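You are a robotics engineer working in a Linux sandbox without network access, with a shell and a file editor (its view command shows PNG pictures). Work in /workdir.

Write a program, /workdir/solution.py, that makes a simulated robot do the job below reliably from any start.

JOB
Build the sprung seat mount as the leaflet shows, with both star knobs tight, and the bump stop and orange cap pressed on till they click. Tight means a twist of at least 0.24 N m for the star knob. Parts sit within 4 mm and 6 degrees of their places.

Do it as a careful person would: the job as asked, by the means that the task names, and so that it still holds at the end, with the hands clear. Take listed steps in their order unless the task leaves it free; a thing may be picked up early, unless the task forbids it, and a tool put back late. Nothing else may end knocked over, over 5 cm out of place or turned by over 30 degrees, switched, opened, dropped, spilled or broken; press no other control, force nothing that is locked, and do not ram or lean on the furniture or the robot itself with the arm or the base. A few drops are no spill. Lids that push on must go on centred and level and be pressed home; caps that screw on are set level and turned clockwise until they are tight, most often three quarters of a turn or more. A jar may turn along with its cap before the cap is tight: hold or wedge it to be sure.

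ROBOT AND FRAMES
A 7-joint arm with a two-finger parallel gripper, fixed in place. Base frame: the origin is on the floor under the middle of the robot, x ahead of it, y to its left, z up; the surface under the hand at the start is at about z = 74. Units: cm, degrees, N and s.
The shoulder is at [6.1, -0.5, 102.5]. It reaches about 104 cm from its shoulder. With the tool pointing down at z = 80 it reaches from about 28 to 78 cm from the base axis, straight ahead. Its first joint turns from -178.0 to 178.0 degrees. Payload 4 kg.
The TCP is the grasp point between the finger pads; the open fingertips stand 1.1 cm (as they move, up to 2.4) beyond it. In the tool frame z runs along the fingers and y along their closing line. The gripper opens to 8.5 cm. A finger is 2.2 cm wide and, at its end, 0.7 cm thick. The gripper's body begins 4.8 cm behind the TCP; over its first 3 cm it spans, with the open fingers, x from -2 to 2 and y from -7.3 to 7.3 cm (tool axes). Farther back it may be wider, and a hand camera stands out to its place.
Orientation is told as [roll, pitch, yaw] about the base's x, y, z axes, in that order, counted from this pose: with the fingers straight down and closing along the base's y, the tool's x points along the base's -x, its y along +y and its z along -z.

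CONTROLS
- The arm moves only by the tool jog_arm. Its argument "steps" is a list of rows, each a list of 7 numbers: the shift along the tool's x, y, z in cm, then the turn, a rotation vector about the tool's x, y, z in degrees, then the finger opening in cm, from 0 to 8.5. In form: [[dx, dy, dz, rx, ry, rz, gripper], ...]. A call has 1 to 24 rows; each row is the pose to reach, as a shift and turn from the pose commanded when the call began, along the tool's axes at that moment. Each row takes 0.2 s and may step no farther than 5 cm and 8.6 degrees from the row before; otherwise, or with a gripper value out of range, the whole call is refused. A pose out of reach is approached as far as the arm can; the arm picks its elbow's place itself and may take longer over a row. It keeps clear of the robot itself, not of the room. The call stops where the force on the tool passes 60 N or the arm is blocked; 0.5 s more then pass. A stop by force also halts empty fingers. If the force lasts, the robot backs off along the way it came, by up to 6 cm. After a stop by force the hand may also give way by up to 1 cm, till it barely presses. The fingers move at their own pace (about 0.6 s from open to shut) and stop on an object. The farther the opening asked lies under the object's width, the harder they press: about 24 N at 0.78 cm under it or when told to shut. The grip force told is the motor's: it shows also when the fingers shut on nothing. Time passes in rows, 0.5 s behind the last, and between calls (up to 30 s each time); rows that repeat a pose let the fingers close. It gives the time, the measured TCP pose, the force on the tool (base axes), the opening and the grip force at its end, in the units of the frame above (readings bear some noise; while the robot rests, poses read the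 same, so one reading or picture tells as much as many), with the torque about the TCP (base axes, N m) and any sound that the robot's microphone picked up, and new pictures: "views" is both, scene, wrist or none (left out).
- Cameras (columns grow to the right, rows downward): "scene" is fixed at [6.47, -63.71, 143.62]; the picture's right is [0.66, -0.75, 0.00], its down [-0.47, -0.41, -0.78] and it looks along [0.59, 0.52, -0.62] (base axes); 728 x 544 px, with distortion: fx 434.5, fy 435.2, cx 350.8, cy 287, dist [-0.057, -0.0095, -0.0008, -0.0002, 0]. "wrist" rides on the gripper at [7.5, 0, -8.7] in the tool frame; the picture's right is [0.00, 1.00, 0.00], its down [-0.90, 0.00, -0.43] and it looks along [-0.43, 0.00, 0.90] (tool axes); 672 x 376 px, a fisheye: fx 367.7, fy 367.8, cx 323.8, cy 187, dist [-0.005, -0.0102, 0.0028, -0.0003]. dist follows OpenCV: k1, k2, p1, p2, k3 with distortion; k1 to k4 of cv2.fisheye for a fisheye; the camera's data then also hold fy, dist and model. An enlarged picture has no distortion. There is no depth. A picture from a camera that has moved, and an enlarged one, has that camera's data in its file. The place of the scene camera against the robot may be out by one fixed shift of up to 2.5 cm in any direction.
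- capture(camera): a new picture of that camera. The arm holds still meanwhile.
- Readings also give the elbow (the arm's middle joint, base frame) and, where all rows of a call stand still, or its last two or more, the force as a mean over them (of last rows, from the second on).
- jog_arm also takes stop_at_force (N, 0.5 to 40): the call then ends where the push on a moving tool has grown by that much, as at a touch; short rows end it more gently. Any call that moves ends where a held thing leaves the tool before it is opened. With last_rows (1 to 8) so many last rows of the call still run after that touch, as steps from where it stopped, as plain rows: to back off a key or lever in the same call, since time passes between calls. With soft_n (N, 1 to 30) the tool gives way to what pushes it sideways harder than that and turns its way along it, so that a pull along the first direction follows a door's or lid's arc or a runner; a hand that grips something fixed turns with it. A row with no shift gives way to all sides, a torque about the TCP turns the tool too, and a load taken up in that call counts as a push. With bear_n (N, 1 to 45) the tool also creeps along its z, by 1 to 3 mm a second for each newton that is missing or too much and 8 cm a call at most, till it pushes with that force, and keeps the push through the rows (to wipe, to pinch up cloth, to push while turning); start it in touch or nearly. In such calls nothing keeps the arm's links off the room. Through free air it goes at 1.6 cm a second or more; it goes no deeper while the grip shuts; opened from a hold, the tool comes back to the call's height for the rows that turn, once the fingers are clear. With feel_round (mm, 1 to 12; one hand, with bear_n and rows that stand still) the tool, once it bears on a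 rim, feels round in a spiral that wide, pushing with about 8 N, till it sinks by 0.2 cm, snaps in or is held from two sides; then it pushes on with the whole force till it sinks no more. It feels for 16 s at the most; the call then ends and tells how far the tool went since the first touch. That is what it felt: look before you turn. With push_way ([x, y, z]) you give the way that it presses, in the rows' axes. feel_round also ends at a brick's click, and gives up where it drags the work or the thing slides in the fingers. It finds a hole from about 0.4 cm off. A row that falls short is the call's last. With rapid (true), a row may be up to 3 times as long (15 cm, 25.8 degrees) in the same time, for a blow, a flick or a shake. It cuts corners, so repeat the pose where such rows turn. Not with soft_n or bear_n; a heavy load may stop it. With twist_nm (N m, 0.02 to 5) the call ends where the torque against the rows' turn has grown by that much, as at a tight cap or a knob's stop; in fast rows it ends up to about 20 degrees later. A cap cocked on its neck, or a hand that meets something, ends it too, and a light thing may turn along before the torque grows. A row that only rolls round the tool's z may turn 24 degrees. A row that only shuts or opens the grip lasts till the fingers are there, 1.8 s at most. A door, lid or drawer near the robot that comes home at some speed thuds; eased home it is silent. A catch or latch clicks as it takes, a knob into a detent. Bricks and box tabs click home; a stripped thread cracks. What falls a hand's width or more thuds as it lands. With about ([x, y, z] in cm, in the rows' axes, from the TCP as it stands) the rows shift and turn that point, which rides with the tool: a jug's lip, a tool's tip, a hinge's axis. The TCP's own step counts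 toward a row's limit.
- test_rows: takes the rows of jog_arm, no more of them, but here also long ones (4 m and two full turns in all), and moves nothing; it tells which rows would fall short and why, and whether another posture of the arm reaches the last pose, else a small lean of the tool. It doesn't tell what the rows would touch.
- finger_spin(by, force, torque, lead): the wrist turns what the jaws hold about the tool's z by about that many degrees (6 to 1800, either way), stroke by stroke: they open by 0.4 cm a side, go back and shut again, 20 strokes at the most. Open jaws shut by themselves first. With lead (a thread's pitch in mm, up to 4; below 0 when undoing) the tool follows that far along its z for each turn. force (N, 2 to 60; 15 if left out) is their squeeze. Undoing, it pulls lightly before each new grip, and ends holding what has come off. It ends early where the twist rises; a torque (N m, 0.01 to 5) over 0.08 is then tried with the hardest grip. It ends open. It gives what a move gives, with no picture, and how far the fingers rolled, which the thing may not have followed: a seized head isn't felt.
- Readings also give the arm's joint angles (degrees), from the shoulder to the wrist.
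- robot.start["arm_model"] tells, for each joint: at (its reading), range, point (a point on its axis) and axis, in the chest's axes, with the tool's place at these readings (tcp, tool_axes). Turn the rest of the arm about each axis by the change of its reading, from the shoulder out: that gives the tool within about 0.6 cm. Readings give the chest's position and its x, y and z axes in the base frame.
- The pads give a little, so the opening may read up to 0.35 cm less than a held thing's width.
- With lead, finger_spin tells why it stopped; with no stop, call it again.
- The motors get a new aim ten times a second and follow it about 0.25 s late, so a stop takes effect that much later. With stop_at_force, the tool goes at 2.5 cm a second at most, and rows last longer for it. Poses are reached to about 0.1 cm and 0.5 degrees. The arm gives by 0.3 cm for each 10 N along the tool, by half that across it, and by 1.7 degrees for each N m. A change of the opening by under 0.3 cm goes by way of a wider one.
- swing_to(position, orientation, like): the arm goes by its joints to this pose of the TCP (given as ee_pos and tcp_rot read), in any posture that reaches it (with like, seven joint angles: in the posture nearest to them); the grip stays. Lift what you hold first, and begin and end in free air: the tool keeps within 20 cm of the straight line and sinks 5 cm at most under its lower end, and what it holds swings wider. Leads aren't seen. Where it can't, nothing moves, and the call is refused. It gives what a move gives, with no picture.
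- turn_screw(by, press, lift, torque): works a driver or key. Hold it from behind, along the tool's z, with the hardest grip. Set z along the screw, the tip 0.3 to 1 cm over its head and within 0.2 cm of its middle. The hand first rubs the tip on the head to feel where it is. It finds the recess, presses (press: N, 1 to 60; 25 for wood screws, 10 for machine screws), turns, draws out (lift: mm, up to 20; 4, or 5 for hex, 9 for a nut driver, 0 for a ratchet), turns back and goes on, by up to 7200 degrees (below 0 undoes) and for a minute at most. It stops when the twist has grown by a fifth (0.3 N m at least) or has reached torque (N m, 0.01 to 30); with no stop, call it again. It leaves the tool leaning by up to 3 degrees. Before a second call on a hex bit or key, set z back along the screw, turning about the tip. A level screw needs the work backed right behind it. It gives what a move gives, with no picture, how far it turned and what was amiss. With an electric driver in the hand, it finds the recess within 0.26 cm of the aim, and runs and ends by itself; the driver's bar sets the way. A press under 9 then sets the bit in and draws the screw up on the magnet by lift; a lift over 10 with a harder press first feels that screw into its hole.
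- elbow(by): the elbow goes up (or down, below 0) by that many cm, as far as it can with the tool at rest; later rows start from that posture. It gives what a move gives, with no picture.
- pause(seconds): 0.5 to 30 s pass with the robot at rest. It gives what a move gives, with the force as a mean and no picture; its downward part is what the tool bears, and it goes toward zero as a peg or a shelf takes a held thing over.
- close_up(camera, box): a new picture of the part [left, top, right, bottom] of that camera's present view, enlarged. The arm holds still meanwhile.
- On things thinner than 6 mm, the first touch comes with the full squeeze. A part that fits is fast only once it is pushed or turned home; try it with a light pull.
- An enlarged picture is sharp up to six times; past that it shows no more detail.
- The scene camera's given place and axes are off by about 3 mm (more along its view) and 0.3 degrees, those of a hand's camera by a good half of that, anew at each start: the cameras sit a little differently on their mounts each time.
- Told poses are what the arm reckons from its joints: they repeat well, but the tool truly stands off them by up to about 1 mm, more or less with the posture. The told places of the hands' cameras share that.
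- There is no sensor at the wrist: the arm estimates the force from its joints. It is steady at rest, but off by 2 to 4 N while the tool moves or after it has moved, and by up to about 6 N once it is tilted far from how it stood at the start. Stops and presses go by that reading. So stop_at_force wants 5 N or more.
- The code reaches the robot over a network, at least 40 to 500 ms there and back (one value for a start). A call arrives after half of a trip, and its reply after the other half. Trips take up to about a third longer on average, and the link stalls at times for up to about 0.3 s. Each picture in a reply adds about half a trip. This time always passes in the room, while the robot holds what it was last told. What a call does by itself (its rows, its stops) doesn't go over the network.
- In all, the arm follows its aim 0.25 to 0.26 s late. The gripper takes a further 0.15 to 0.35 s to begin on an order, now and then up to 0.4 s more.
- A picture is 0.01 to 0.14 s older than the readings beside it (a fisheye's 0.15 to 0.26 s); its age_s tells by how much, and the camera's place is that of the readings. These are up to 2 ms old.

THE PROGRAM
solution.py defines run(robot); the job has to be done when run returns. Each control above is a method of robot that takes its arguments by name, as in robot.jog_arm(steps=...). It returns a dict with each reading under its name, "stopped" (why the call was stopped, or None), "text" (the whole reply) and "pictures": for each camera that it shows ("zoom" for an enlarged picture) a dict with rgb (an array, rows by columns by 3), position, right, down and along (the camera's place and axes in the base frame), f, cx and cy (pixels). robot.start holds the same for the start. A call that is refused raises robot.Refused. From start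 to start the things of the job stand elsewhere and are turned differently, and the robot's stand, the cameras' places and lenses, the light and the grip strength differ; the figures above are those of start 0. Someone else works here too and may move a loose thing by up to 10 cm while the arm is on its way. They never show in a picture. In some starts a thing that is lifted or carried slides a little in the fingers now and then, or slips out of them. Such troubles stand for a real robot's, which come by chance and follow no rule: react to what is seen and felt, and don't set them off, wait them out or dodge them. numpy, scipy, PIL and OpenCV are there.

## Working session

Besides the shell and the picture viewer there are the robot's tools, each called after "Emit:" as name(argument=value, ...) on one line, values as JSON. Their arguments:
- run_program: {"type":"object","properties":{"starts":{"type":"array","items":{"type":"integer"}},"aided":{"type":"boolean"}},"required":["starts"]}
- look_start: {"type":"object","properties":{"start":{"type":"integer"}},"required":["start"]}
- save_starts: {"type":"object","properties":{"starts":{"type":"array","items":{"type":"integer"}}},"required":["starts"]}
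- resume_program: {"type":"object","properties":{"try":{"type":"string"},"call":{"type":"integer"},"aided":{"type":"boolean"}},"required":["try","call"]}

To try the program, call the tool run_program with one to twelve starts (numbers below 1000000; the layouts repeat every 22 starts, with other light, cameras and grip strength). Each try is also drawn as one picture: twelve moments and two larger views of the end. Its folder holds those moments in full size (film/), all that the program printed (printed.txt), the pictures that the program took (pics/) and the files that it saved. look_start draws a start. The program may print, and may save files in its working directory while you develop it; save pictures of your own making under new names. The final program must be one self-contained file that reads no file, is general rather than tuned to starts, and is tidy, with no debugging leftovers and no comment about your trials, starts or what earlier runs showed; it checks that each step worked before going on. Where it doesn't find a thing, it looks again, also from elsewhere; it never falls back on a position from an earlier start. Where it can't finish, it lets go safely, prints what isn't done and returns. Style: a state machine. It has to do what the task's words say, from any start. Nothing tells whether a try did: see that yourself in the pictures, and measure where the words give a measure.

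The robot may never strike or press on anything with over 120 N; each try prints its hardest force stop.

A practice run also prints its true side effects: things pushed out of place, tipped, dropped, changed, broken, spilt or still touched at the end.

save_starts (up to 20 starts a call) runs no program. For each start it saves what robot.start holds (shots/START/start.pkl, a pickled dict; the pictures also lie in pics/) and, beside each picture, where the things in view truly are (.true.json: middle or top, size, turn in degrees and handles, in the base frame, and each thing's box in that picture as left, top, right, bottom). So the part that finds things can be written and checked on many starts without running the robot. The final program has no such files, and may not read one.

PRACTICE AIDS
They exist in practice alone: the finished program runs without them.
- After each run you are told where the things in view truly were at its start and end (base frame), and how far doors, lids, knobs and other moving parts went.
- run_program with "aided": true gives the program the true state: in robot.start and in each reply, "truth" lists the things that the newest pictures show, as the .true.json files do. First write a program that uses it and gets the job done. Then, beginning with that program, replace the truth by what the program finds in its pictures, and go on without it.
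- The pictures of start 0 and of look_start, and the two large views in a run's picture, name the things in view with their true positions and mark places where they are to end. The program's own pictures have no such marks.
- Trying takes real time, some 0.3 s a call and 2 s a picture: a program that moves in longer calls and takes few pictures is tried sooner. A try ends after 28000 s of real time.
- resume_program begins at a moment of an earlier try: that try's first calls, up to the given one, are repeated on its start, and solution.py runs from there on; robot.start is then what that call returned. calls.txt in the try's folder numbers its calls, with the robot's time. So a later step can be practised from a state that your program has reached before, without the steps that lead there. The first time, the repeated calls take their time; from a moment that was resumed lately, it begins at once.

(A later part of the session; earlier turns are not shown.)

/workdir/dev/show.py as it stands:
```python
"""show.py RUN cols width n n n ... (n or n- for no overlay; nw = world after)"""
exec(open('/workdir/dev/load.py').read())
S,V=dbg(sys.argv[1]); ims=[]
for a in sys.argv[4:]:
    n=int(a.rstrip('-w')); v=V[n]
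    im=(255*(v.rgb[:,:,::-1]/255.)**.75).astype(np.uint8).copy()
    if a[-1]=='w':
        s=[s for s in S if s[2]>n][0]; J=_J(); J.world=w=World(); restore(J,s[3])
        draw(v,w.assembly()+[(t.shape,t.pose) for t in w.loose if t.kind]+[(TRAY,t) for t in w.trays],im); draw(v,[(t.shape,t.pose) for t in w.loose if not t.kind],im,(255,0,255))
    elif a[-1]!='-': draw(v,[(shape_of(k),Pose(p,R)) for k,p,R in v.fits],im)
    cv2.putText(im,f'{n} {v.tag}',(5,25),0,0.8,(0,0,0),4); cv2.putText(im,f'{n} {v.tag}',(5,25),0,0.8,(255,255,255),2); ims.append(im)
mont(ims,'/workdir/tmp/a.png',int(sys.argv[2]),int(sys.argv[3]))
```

View /workdir/tmp/a.png

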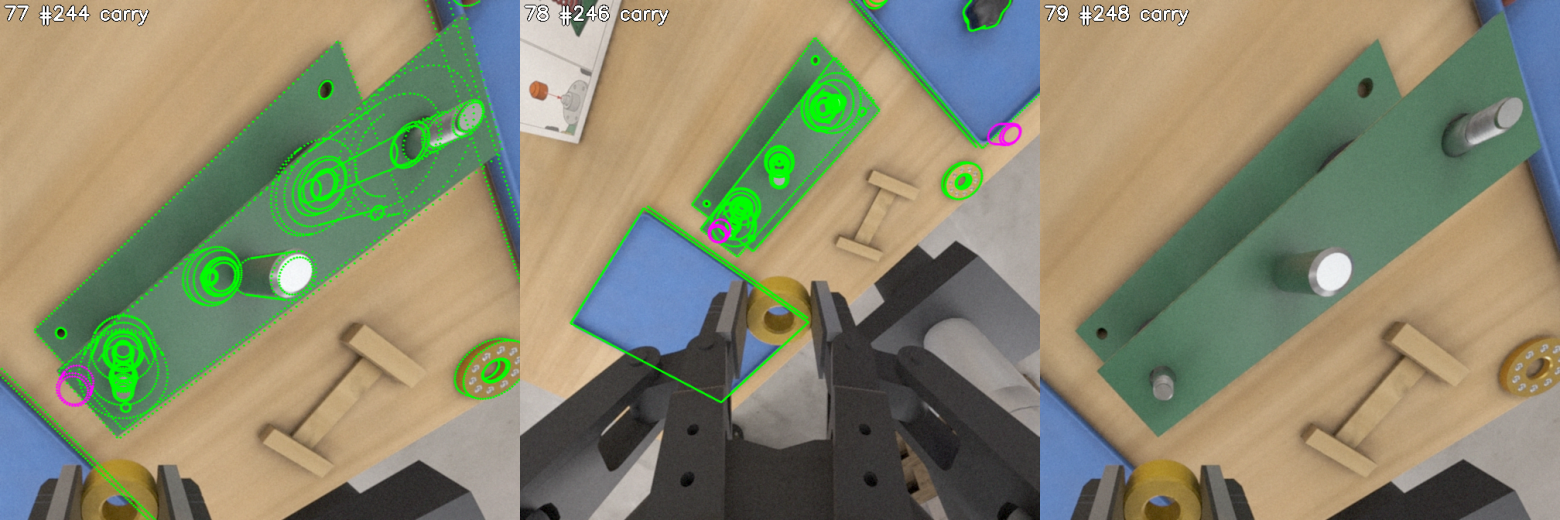

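```bash
cd /workdir; python dev/show.py 022_start7 3 520 45w 46w 47-; cp tmp/a.png tmp/b.png; sed -n '/== choose #2[12]/,$p' runs/022_start1/log.txt | cut -c1-200 | head -150
```

```text
== choose #22 spring seat try 0
   cpu 0.0
== find #22 spring seat try 1
   #23 t67 travel<look p[26.73 39.26 91.32] F[-0.5 -0.3 -0. ] op8.52 g0 q3 -64 q7 57
   picture 9 #24 find f363
   fit_base [52.12 34.57 73.98] 179.80 sup 0.91 seen 0.52
   picture 10 #25 find f1257
   plan_grasp spring seat [23.9 40.4 75.4] t0 s1.99 d52 -> [66.05 44.16 77.69  0.01 -0.15 93.11] op 4.7 w 2.87 cost 0.46
   - coil spring [30.6 37.2 77.4] t0 s1.65 d8
   - spring seat [24.  40.5 75.3] t0 s1.59 d9
   - bump stop [27.4 46.6 76.4] t0 s1.34 d10
   - guide bush [10.4 36.6 74.9] t0 s1.59 d7
   + coil spring [30.6 37.  77.3] t0 s1.74 d12
   + bump stop [27.3 46.5 76.4] t0 s1.49 d15
   + guide bush [10.4 36.6 74.9] t0 s1.65 d10
   + spring seat [23.9 40.4 75.4] t0 s1.99 d52
   cpu 3.0
== approach #25 spring seat try 1
   #26 t72 travel<approach p[23.89 40.4  89.35] F[ 0.1 -0.2 -0.2] op6.01 g0 q3 -62 q7 55
   #27 t77 feel_to<approach p[23.92 40.35 81.7 ] F[ 0.2 -0.4  0.5] op6.01 g0 q3 -55 q7 49
   picture 11 #28 approach f1375
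   cpu 0.1
== close_on #28 spring seat try 1
   #29 t79 close_on<<module> p[23.93 40.36 81.71] F[ 0.  -0.5  0.1] op4.72 g0 q3 -55 q7 49
   #30 t81 feel_to<sink p[23.95 40.31 77.68] F[ 0.3 -0.3  0.4] op4.72 g0 q3 -52 q7 46
   #31 t83 set_grip<close_on p[23.99 40.32 77.69] F[ 0.  -0.3  0.4] op2.83 g34 q3 -52 q7 46
   - spring seat [24.  40.3 75.4] t0 s1.99 d52
   cpu 0.0
== lift #31 spring seat try 1
   #32 t84 feel_to<lift p[23.96 40.36 80.18] F[ 0.4 -0.4 -1.3] op2.83 g34 q3 -54 q7 48
   #33 t86 rise<lift p[23.98 40.31 91.43] F[-0.2 -1.  -0.1] op2.83 g34 q3 -64 q7 56
   picture 12 #34 lift f1199
   fit_load spring seat at[ 0.06 -0.02  3.24] axis[-0.  0. -1.] sup 0.83 agr 0.90 seen 0.94 ev 173
   cpu 0.1
== carry #34 spring seat try 1
   plan_mounting [160, np.float64(3.9)]
   #35 t90 travel<carry p[47.13 32.13 91.35] F[ 0.1 -0.8 -0.5] op2.83 g34 q3 -58 q7 71
   picture 13 #36 carry f466
   fit_base [52.08 34.7  74.06] -180.00 sup 0.83 seen 0.71
   picture 14 #37 carry f986
   fit_load spring seat at[ 0.04 -0.01  3.23] axis[-0.  0. -1.] sup 0.83 agr 0.89 seen 0.95 ev 176
   cpu 1.0
== insert #37 spring seat try 1
   #38 t92 insert<<module> p[44.04 34.69 91.51] F[-0.4 -0.7  0.5] op2.83 g34 q3 -58 q7 67
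   #39 t94 feel_to<insert p[44.11 34.69 89.95] F[-0.6 -0.4  1.2] op2.83 g34 q3 -58 q7 66
   #40 t96 feel_to<sink p[44.09 34.69 88.81] F[-0.4 -0.4  0.8] op2.83 g34 q3 -57 q7 66
   #41 t100 feel_to<sink p[44.06 34.71 82.35] F[0.3 0.1 1.2] op2.83 g34 q3 -54 q7 62
   #42 t101 feel_to<sink p[44.08 34.7  81.86] F[0.3 0.8 1.4] op2.83 g34 q3 -53 q7 62
   cpu 0.0
== release #42 spring seat try 1
   #43 t103 set_grip<let_go p[44.08 34.7  81.86] F[0.3 0.8 1.7] op4.04 g0 q3 -53 q7 62
   #44 t104 rise<release p[44.09 34.7  90.52] F[ 0.4 -0.3 -0.1] op4.04 g0 q3 -58 q7 67
   cpu 0.0
== verify #44 spring seat try 1
   #45 t106 verify<<module> p[44.09 34.71 90.48] F[ 0.4 -0.3 -0.1] op8.52 g0 q3 -58 q7 67
   picture 15 #46 verify f1992
   fit_on_pin spring seat at[ 8.02 -0.02  0.83] axis[-0.  0.  1.] sup 0.93 agr 0.93 seen 0.78 ev 188
   colour_share 1.0
The spring seat is on.
   cpu 0.2
== choose #46 spring seat try 0
   cpu 0.0
== find #46 spring seat try 1
   #47 t110 travel<look p[ 8.64 50.26 91.29] F[ 0.1 -0.1  0.5] op8.52 g0 q3 -64 q7 58
   picture 16 #48 find f363
   fit_base [52.08 34.52 74.  ] -179.96 sup 0.77 seen 0.06
   picture 17 #49 find f1251
   plan_grasp spring seat [ 5.5 50.  75.4] t0 s2.04 d51 -> [90.55 49.99 77.7   0.05 -0.12 81.07] op 4.7 w 2.87 cost 2.11
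   - spring seat [ 5.6 50.2 75.3] t0 s1.56 d7
   + spring seat [ 5.5 50.  75.4] t0 s2.04 d51
   cpu 1.9
== approach #49 spring seat try 1
   #50 t115 travel<approach p[ 5.52 49.96 89.32] F[ 0.5 -0.3 -0.1] op6.04 g0 q3 -60 q7 46
   #51 t119 feel_to<approach p[ 5.52 49.97 81.62] F[ 0.3 -0.1  0.5] op6.04 g0 q3 -55 q7 42
   picture 18 #52 approach f1365
   cpu 0.1
== close_on #52 spring seat try 1
   #53 t121 close_on<<module> p[ 5.52 49.97 81.63] F[ 0.   0.1 -0.3] op4.64 g0 q3 -55 q7 42
   #54 t124 feel_to<sink p[ 5.52 49.92 77.71] F[0.2 1.  1.2] op4.64 g0 q3 -53 q7 39
   #55 t125 set_grip<close_on p[ 5.52 49.93 77.77] F[-0.1  1.   1.2] op2.79 g32 q3 -53 q7 39
   - spring seat [ 5.5 50.  75.4] t0 s2.04 d51
   cpu 0.0
== lift #55 spring seat try 1
   #56 t127 feel_to<lift p[ 5.53 49.94 80.3 ] F[-0.5 -0.4 -1.7] op2.79 g32 q3 -54 q7 41
   #57 t128 rise<lift p[ 5.5  49.95 91.52] F[ 0.1 -0.5 -1.2] op2.79 g32 q3 -62 q7 47
   picture 19 #58 lift f1206
   fit_load spring seat at[-0.03  0.02  3.27] axis[ 0.01  0.   -1.  ] sup 0.88 agr 0.90 seen 0.92 ev 184
   cpu 0.1
== carry #58 spring seat try 1
   plan_mounting [110, np.float64(3.9)]
   #59 t134 travel<carry p[61.37 31.02 91.65] F[-0.7 -0.6 -0.3] op2.79 g32 q3 -48 q7 64
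   picture 20 #60 carry f384
   fit_base [52.07 34.7  74.05] 179.97 sup 0.80 seen 0.97
   picture 21 #61 carry f984
   fit_load spring seat at[-0.05 -0.01  3.28] axis[ 0.  0. -1.] sup 0.87 agr 0.90 seen 0.93 ev 183
   cpu 0.9
== insert #61 spring seat try 1
   #62 t136 insert<<module> p[60.04 34.7  91.59] F[ 0.4 -0.1 -0.3] op2.79 g32 q3 -47 q7 62
   #63 t138 feel_to<insert p[60.05 34.75 90.05] F[ 0.4 -0.6  1.4] op2.79 g32 q3 -47 q7 61
   #64 t140 feel_to<sink p[60.04 34.68 88.76] F[ 0.2 -0.6  0.5] op2.79 g32 q3 -48 q7 60
   #65 t144 feel_to<sink p[60.03 34.73 82.49] F[-0.6 -0.4  0.3] op2.79 g32 q3 -46 q7 58
   #66 t145 feel_to<sink p[60.06 34.76 81.91] F[-0.4  0.   0.5] op2.79 g32 q3 -46 q7 58
   cpu 0.0
== release #66 spring seat try 1
   #67 t147 set_grip<let_go p[60.06 34.76 81.95] F[-0.4 -0.1  0.3] op4.0 g0 q3 -46 q7 58
   #68 t148 rise<release p[60.06 34.72 90.46] F[-0.3  0.4  0.2] op4.0 g0 q3 -48 q7 61
   cpu 0.0
== verify #68 spring seat try 1
   #69 t150 verify<<module> p[60.05 34.75 90.51] F[-0.1  0.3  0.6] op8.52 g0 q3 -48 q7 61
   picture 22 #70 verify f1998
   fit_on_pin spring seat at[-8.01 -0.05  0.82] axis[-0.  0.  1.] sup 0.90 agr 0.90 seen 0.78 ev 177
   colour_share 1.0
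The spring seat is on.
   cpu 0.2
== choose #70 bump stop try 0
   cpu 0.0
== find #70 bump stop try 1
   #71 t154 travel<look p[30.02 45.13 92.36] F[-0.  -0.   0.1] op8.52 g0 q3 -60 q7 61
   picture 23 #72 find f363
   fit_base [52.07 34.62 74.  ] -179.91 sup 0.89 seen 0.55
   picture 24 #73 find f1399
   plan_grasp bump stop [27.3 46.4 76.4] t0 s1.63 d58 -> [65.37 51.06 77.2   0.02 -0.03 94.23] op 5.4 w 3.6 cost 0.00
   - bump stop [27.3 46.5 76.4] t0 s1.49 d15
   + bump stop [27.3 46.4 76.4] t0 s1.63 d58
   cpu 1.4
== approach #73 bump stop try 1
   #74 t158 travel<approach p[27.31 46.42 89.28] F[-0.2  0.3 -0.1] op6.04 g0 q3 -59 q7 60
   #75 t162 feel_to<approach p[27.25 46.46 81.15] F[-0.6 -0.2 -0. ] op6.04 g0 q3 -54 q7 56
   picture 25 #76 approach f1343
   cpu 0.1
== close_on #76 bump stop try 1
   #77 t165 close_on<<module> p[27.26 46.48 81.2 ] F[-0.7 -0.4 -0.6] op5.43 g0 q3 -54 q7 56
   #78 t167 feel_to<sink p[27.27 46.44 77.2 ] F[-0.4 -0.8  0.5] op5.43 g0 q3 -52 q7 54
   #79 t169 set_grip<close_on p[27.28 46.43 77.24] F[-0.5 -1.   0.2] op3.6 g35 q3 -52 q7 54
   - bump stop [27.3 46.4 76.5] t0 s1.63 d58
   cpu 0.0
== lift #79 bump stop try 1
   #80 t170 feel_to<lift p[27.31 46.49 79.77] F[ 0.  -0.8 -1.6] op3.6 g35 q3 -54 q7 55
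   #81 t172 rise<lift p[27.33 46.42 90.96] F[-0.7 -0.1 -0.6] op3.6 g36 q3 -59 q7 62
   picture 26 #82 lift f1091
   fit_load bump stop at[ 0.06 -0.01  2.78] axis[-0. -0. -1.] sup 0.52 agr 0.85 seen 1.00 ev 91
   cpu 0.1
== carry #82 bump stop try 1
   plan_mounting [150, 0.0]
   #83 t176 travel<carry p[53.97 32.07 90.95] F[-0.7 -0.2 -0.6] op3.6 g35 q3 -52 q7 68
   picture 27 #84 carry f469
   fit_base [52.06 34.7  74.08] 179.98 sup 0.79 seen 0.94
   picture 28 #85 carry f697
   fit_load bump stop at[-0.03 -0.    2.76] axis[ 0.02 -0.   -1.  ] sup 0.45 agr 0.80 seen 1.00 ev 67
   cpu 0.3
```

View /workdir/tmp/b.png

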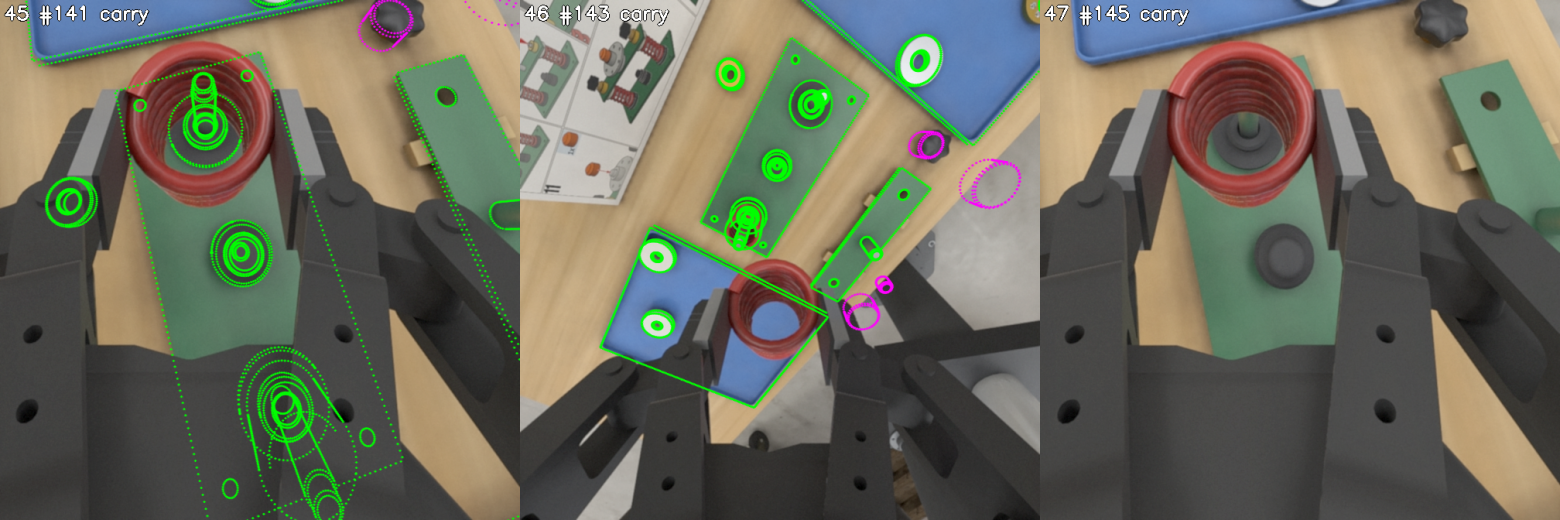

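```bash
cd /workdir; sed -n '/== choose #2[12][0-9] /,/== choose #2[67][0-9] /p' runs/022_start1/log.txt | grep -v "cpu\|fit_base" | cut -c1-170 | head -120; grep -c feel_round runs/022_*/log.txt
```

```text
== choose #226 rebound buffer try 0
== find #226 rebound buffer try 1
   #227 t427 travel<look p[50.91  9.45 91.8 ] F[-0.5 -0.   1. ] op8.52 g0 q3 -13 q7 -100
   picture 71 #228 find f363
   picture 72 #229 find f1533
   plan_grasp rebound buffer [51.1  6.6 75.2] t0 s1.87 d61 -> None
   - orange cap [66.8 -1.1 75.2] t0 s1.62 d3
   - star knob [58.1 -3.7 75.4] t0 s1.48 d8
   - rebound buffer [51.3  6.5 75.1] t0 s1.41 d10
   - ?yellow [61.7  6.4 75.9] t0 s0.00 d4
   + orange cap [66.6 -1.1 75.2] t0 s1.78 d7
   + ball cage [61.6  7.2 74.9] t0 s1.58 d14
   + star knob [57.9 -3.8 75.4] t0 s1.41 d10
   + rebound buffer [51.1  6.6 75.2] t0 s1.87 d61
== make_room #229 rebound buffer try 1
#229 make_room rebound buffer
   plan_grasp rebound buffer [51.1  6.6 75.2] t0 s1.87 d61 -> None
   plan_grasp rebound buffer [51.1  6.6 75.2] t0 s1.87 d61 -> None
== nudge #229 rebound buffer try 1
#229 nudge rebound buffer
   #230 t437 travel<nudge p[51.13  6.54 91.72] F[-0.7  0.4  0.1] op0.0 g30 q3 -37 q7 -20
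   #231 t443 feel_to<nudge p[51.08  6.64 78.83] F[ 0.2 -0.8  0.7] op0.0 g29 q3 -29 q7 -27
   #232 t445 feel_to<sink p[51.07  6.61 78.21] F[-0.3 -0.6  1.2] op0.0 g30 q3 -28 q7 -27 touch
   #233 t447 feel_to<sink p[51.08  6.62 78.21] F[ 0.3 -0.7  0.9] op0.0 g30 q3 -28 q7 -27 touch
   #234 t448 nudge<<module> p[51.07  6.62 78.21] F[-0.9 -0.9  4.8] op0.0 g27 q3 -28 q7 -27
   #235 t450 feel_to<nudge p[53.93  6.63 78.22] F[-5.3 -1.2  6.8] op0.0 g27 q3 -28 q7 -24
   #236 t452 rise<nudge p[54.12  6.63 93.09] F[-0.3 -0.4 -0.1] op0.0 g30 q3 -36 q7 -18
   #237 t453 set_grip<nudge p[54.15  6.62 93.06] F[-0.3 -0.5  0.1] op8.52 g0 q3 -36 q7 -18
== choose #237 rebound buffer try 1
== find #237 rebound buffer try 2
   #238 t455 travel<look p[49.67  6.11 91.73] F[ 0.8 -0.8 -1.1] op8.52 g0 q3 -36 q7 -18
   picture 73 #239 find f363
   picture 74 #240 find f1495
   plan_grasp rebound buffer [53.6  6.5 75.2] t0 s1.86 d61 -> [ 7.77 47.99 77.1   0.13  0.01 37.09] op 4.0 w 3.0 cost 0.70
   - ball cage [61.6  7.2 74.9] t0 s1.58 d14
   - star knob [57.9 -3.8 75.4] t0 s1.41 d10
   - rebound buffer [52.6  6.6 75.2] t0 s1.87 d0
   + ball cage [63.8  7.3 74.8] t0 s1.53 d10
   + star knob [58.4 -3.6 75.3] t0 s1.58 d15
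   + rebound buffer [53.6  6.5 75.2] t0 s1.86 d61
== approach #240 rebound buffer try 2
   #241 t460 travel<approach p[53.55  6.46 91.78] F[-1.1 -1.   1. ] op6.04 g0 q3 -45 q7 13
   #242 t466 feel_to<approach p[53.53  6.5  81.11] F[-0.7 -0.5  1.5] op6.04 g0 q3 -38 q7 8
   picture 75 #243 approach f1727
== close_on #243 rebound buffer try 2
   #244 t468 close_on<<module> p[53.54  6.49 81.12] F[-0.6 -0.3  1. ] op4.04 g0 q3 -38 q7 8
   #245 t470 feel_to<sink p[53.57  6.46 77.67] F[-0.8 -0.2  0.7] op4.04 g0 q3 -36 q7 5 touch
   #246 t472 feel_to<sink p[53.58  6.47 77.67] F[-0.9 -0.2  1.8] op4.04 g0 q3 -36 q7 5 touch
== snagged #246 rebound buffer try 2
#246 snagged rebound buffer
   #247 t474 rise<snagged p[53.61  6.54 92.92] F[-0.1 -0.5 -0.5] op4.04 g0 q3 -45 q7 14
== choose #247 rebound buffer try 2
== find #247 rebound buffer try 3
   #248 t476 travel<look p[ 68.78 -14.71  93.12] F[-0.1 -0.3 -0.2] op4.04 g0 q3 -38 q7 30
   picture 76 #249 find f363
   picture 77 #250 find f1664
   plan_grasp rebound buffer [ 73.5 -13.4  74.8] t0 s1.82 d62 -> [-11.22  68.8   76.73  -0.15  -0.06  50.27] op 4.8 w 3.0 cost 0.12
   - rebound buffer [ 73.8 -13.5  74.7] t0 s1.54 d9
   - star knob [73.6  5.1 75.8] t0 s1.11 d4
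   - orange cap [66.6 -1.1 75.2] t0 s1.78 d7
   + orange cap [68.9 -0.7 75.2] t0 s1.78 d7
   + star knob [74.9  6.  76.3] t85 s1.11 d2
   + rebound buffer [ 73.5 -13.4  74.8] t0 s1.82 d62
== approach #250 rebound buffer try 3
   #251 t481 travel<approach p[ 73.47 -13.33  92.54] F[-0.8 -0.6  0.2] op6.04 g0 q3 -36 q7 42
   #252 t486 feel_to<approach p[ 73.47 -13.38  80.7 ] F[-0.4 -0.8  0.4] op6.04 g0 q3 -36 q7 38
   picture 78 #253 approach f1727
== close_on #253 rebound buffer try 3
   #254 t489 close_on<<module> p[ 73.47 -13.38  80.72] F[-0.5 -0.7 -0.3] op4.84 g0 q3 -36 q7 38
   #255 t491 feel_to<sink p[ 73.43 -13.44  76.74] F[ 0.7 -0.4  0.3] op4.84 g0 q3 -35 q7 38
   #256 t492 set_grip<close_on p[ 73.45 -13.43  76.78] F[ 0.4 -0.2 -0.1] op3.0 g35 q3 -35 q7 38
   - rebound buffer [ 73.5 -13.4  74.8] t0 s1.82 d62
== lift #256 rebound buffer try 3
   #257 t494 feel_to<lift p[ 73.48 -13.34  79.27] F[ 0.3 -0.7 -1. ] op3.0 g35 q3 -35 q7 38
   #258 t496 rise<lift p[ 73.44 -13.35  93.42] F[ 0.  -0.5 -2.1] op3.0 g35 q3 -34 q7 44
   picture 79 #259 lift f1614
   fit_load rebound buffer at[0.08 0.03 2.63] axis[ 0. -0. -1.] sup 0.95 agr 0.95 seen 0.99 ev 121
== carry #259 rebound buffer try 3
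   plan_mounting [230, np.float64(0.0)]
   #260 t501 travel<carry p[44.21 31.74 93.2 ] F[-0.2 -0.6 -0.9] op2.92 g33 q3 -51 q7 24
   picture 80 #261 carry f410
   picture 81 #262 carry f1043
   fit_load rebound buffer at[ 0.03 -0.    2.58] axis[ 0. -0. -1.] sup 0.95 agr 0.95 seen 0.98 ev 131
== insert #262 rebound buffer try 3
   #263 t503 insert<<module> p[44.13 34.62 93.18] F[-0.4 -1.5 -0.7] op2.92 g33 q3 -51 q7 24
   #264 t506 feel_to<insert p[43.99 34.7  89.4 ] F[-0.5 -0.8  0.6] op2.92 g33 q3 -50 q7 21
   #265 t508 feel_to<sink p[44.04 34.7  88.16] F[-0.4 -1.1  0.6] op2.92 g33 q3 -49 q7 21
   #266 t509 feel_to<sink p[44.02 34.68 87.12] F[-0.1 -0.9  2.2] op2.92 g32 q3 -49 q7 20
   #267 t510 feel_to<sink p[44.   34.68 86.68] F[-0.8 -0.6  4.6] op2.92 g33 q3 -48 q7 20
== release #267 rebound buffer try 3
   #268 t512 set_grip<let_go p[44.04 34.67 86.58] F[-0.7 -0.3  3. ] op4.12 g0 q3 -48 q7 20
   #269 t513 rise<release p[44.03 34.68 93.02] F[ 0.3 -1.  -0.2] op4.12 g0 q3 -51 q7 23
== verify #269 rebound buffer try 3
   #270 t515 verify<<module> p[43.99 34.66 96.1 ] F[ 0.  -0.3 -0.5] op8.48 g0 q3 -52 q7 25
   picture 82 #271 verify f2146
   fit_on_pin rebound buffer at[ 8.03 -0.05  9.98] axis[0. 0. 1.] sup 1.00 agr 1.00 seen 0.85 ev 121
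   colour_share 1.0
The rebound buffer is on.
== choose #271 rebound buffer try 0
runs/022_start0/log.txt:0
runs/022_start1/log.txt:0
runs/022_start15/log.txt:0
runs/022_start2/log.txt:0
runs/022_start5/log.txt:0
runs/022_start7/log.txt:0
```

```bash
cd /workdir; python dev/show.py 022_start1 3 520 71w 72w 73w 74w 75- 76w
```

```text
(no output)
```

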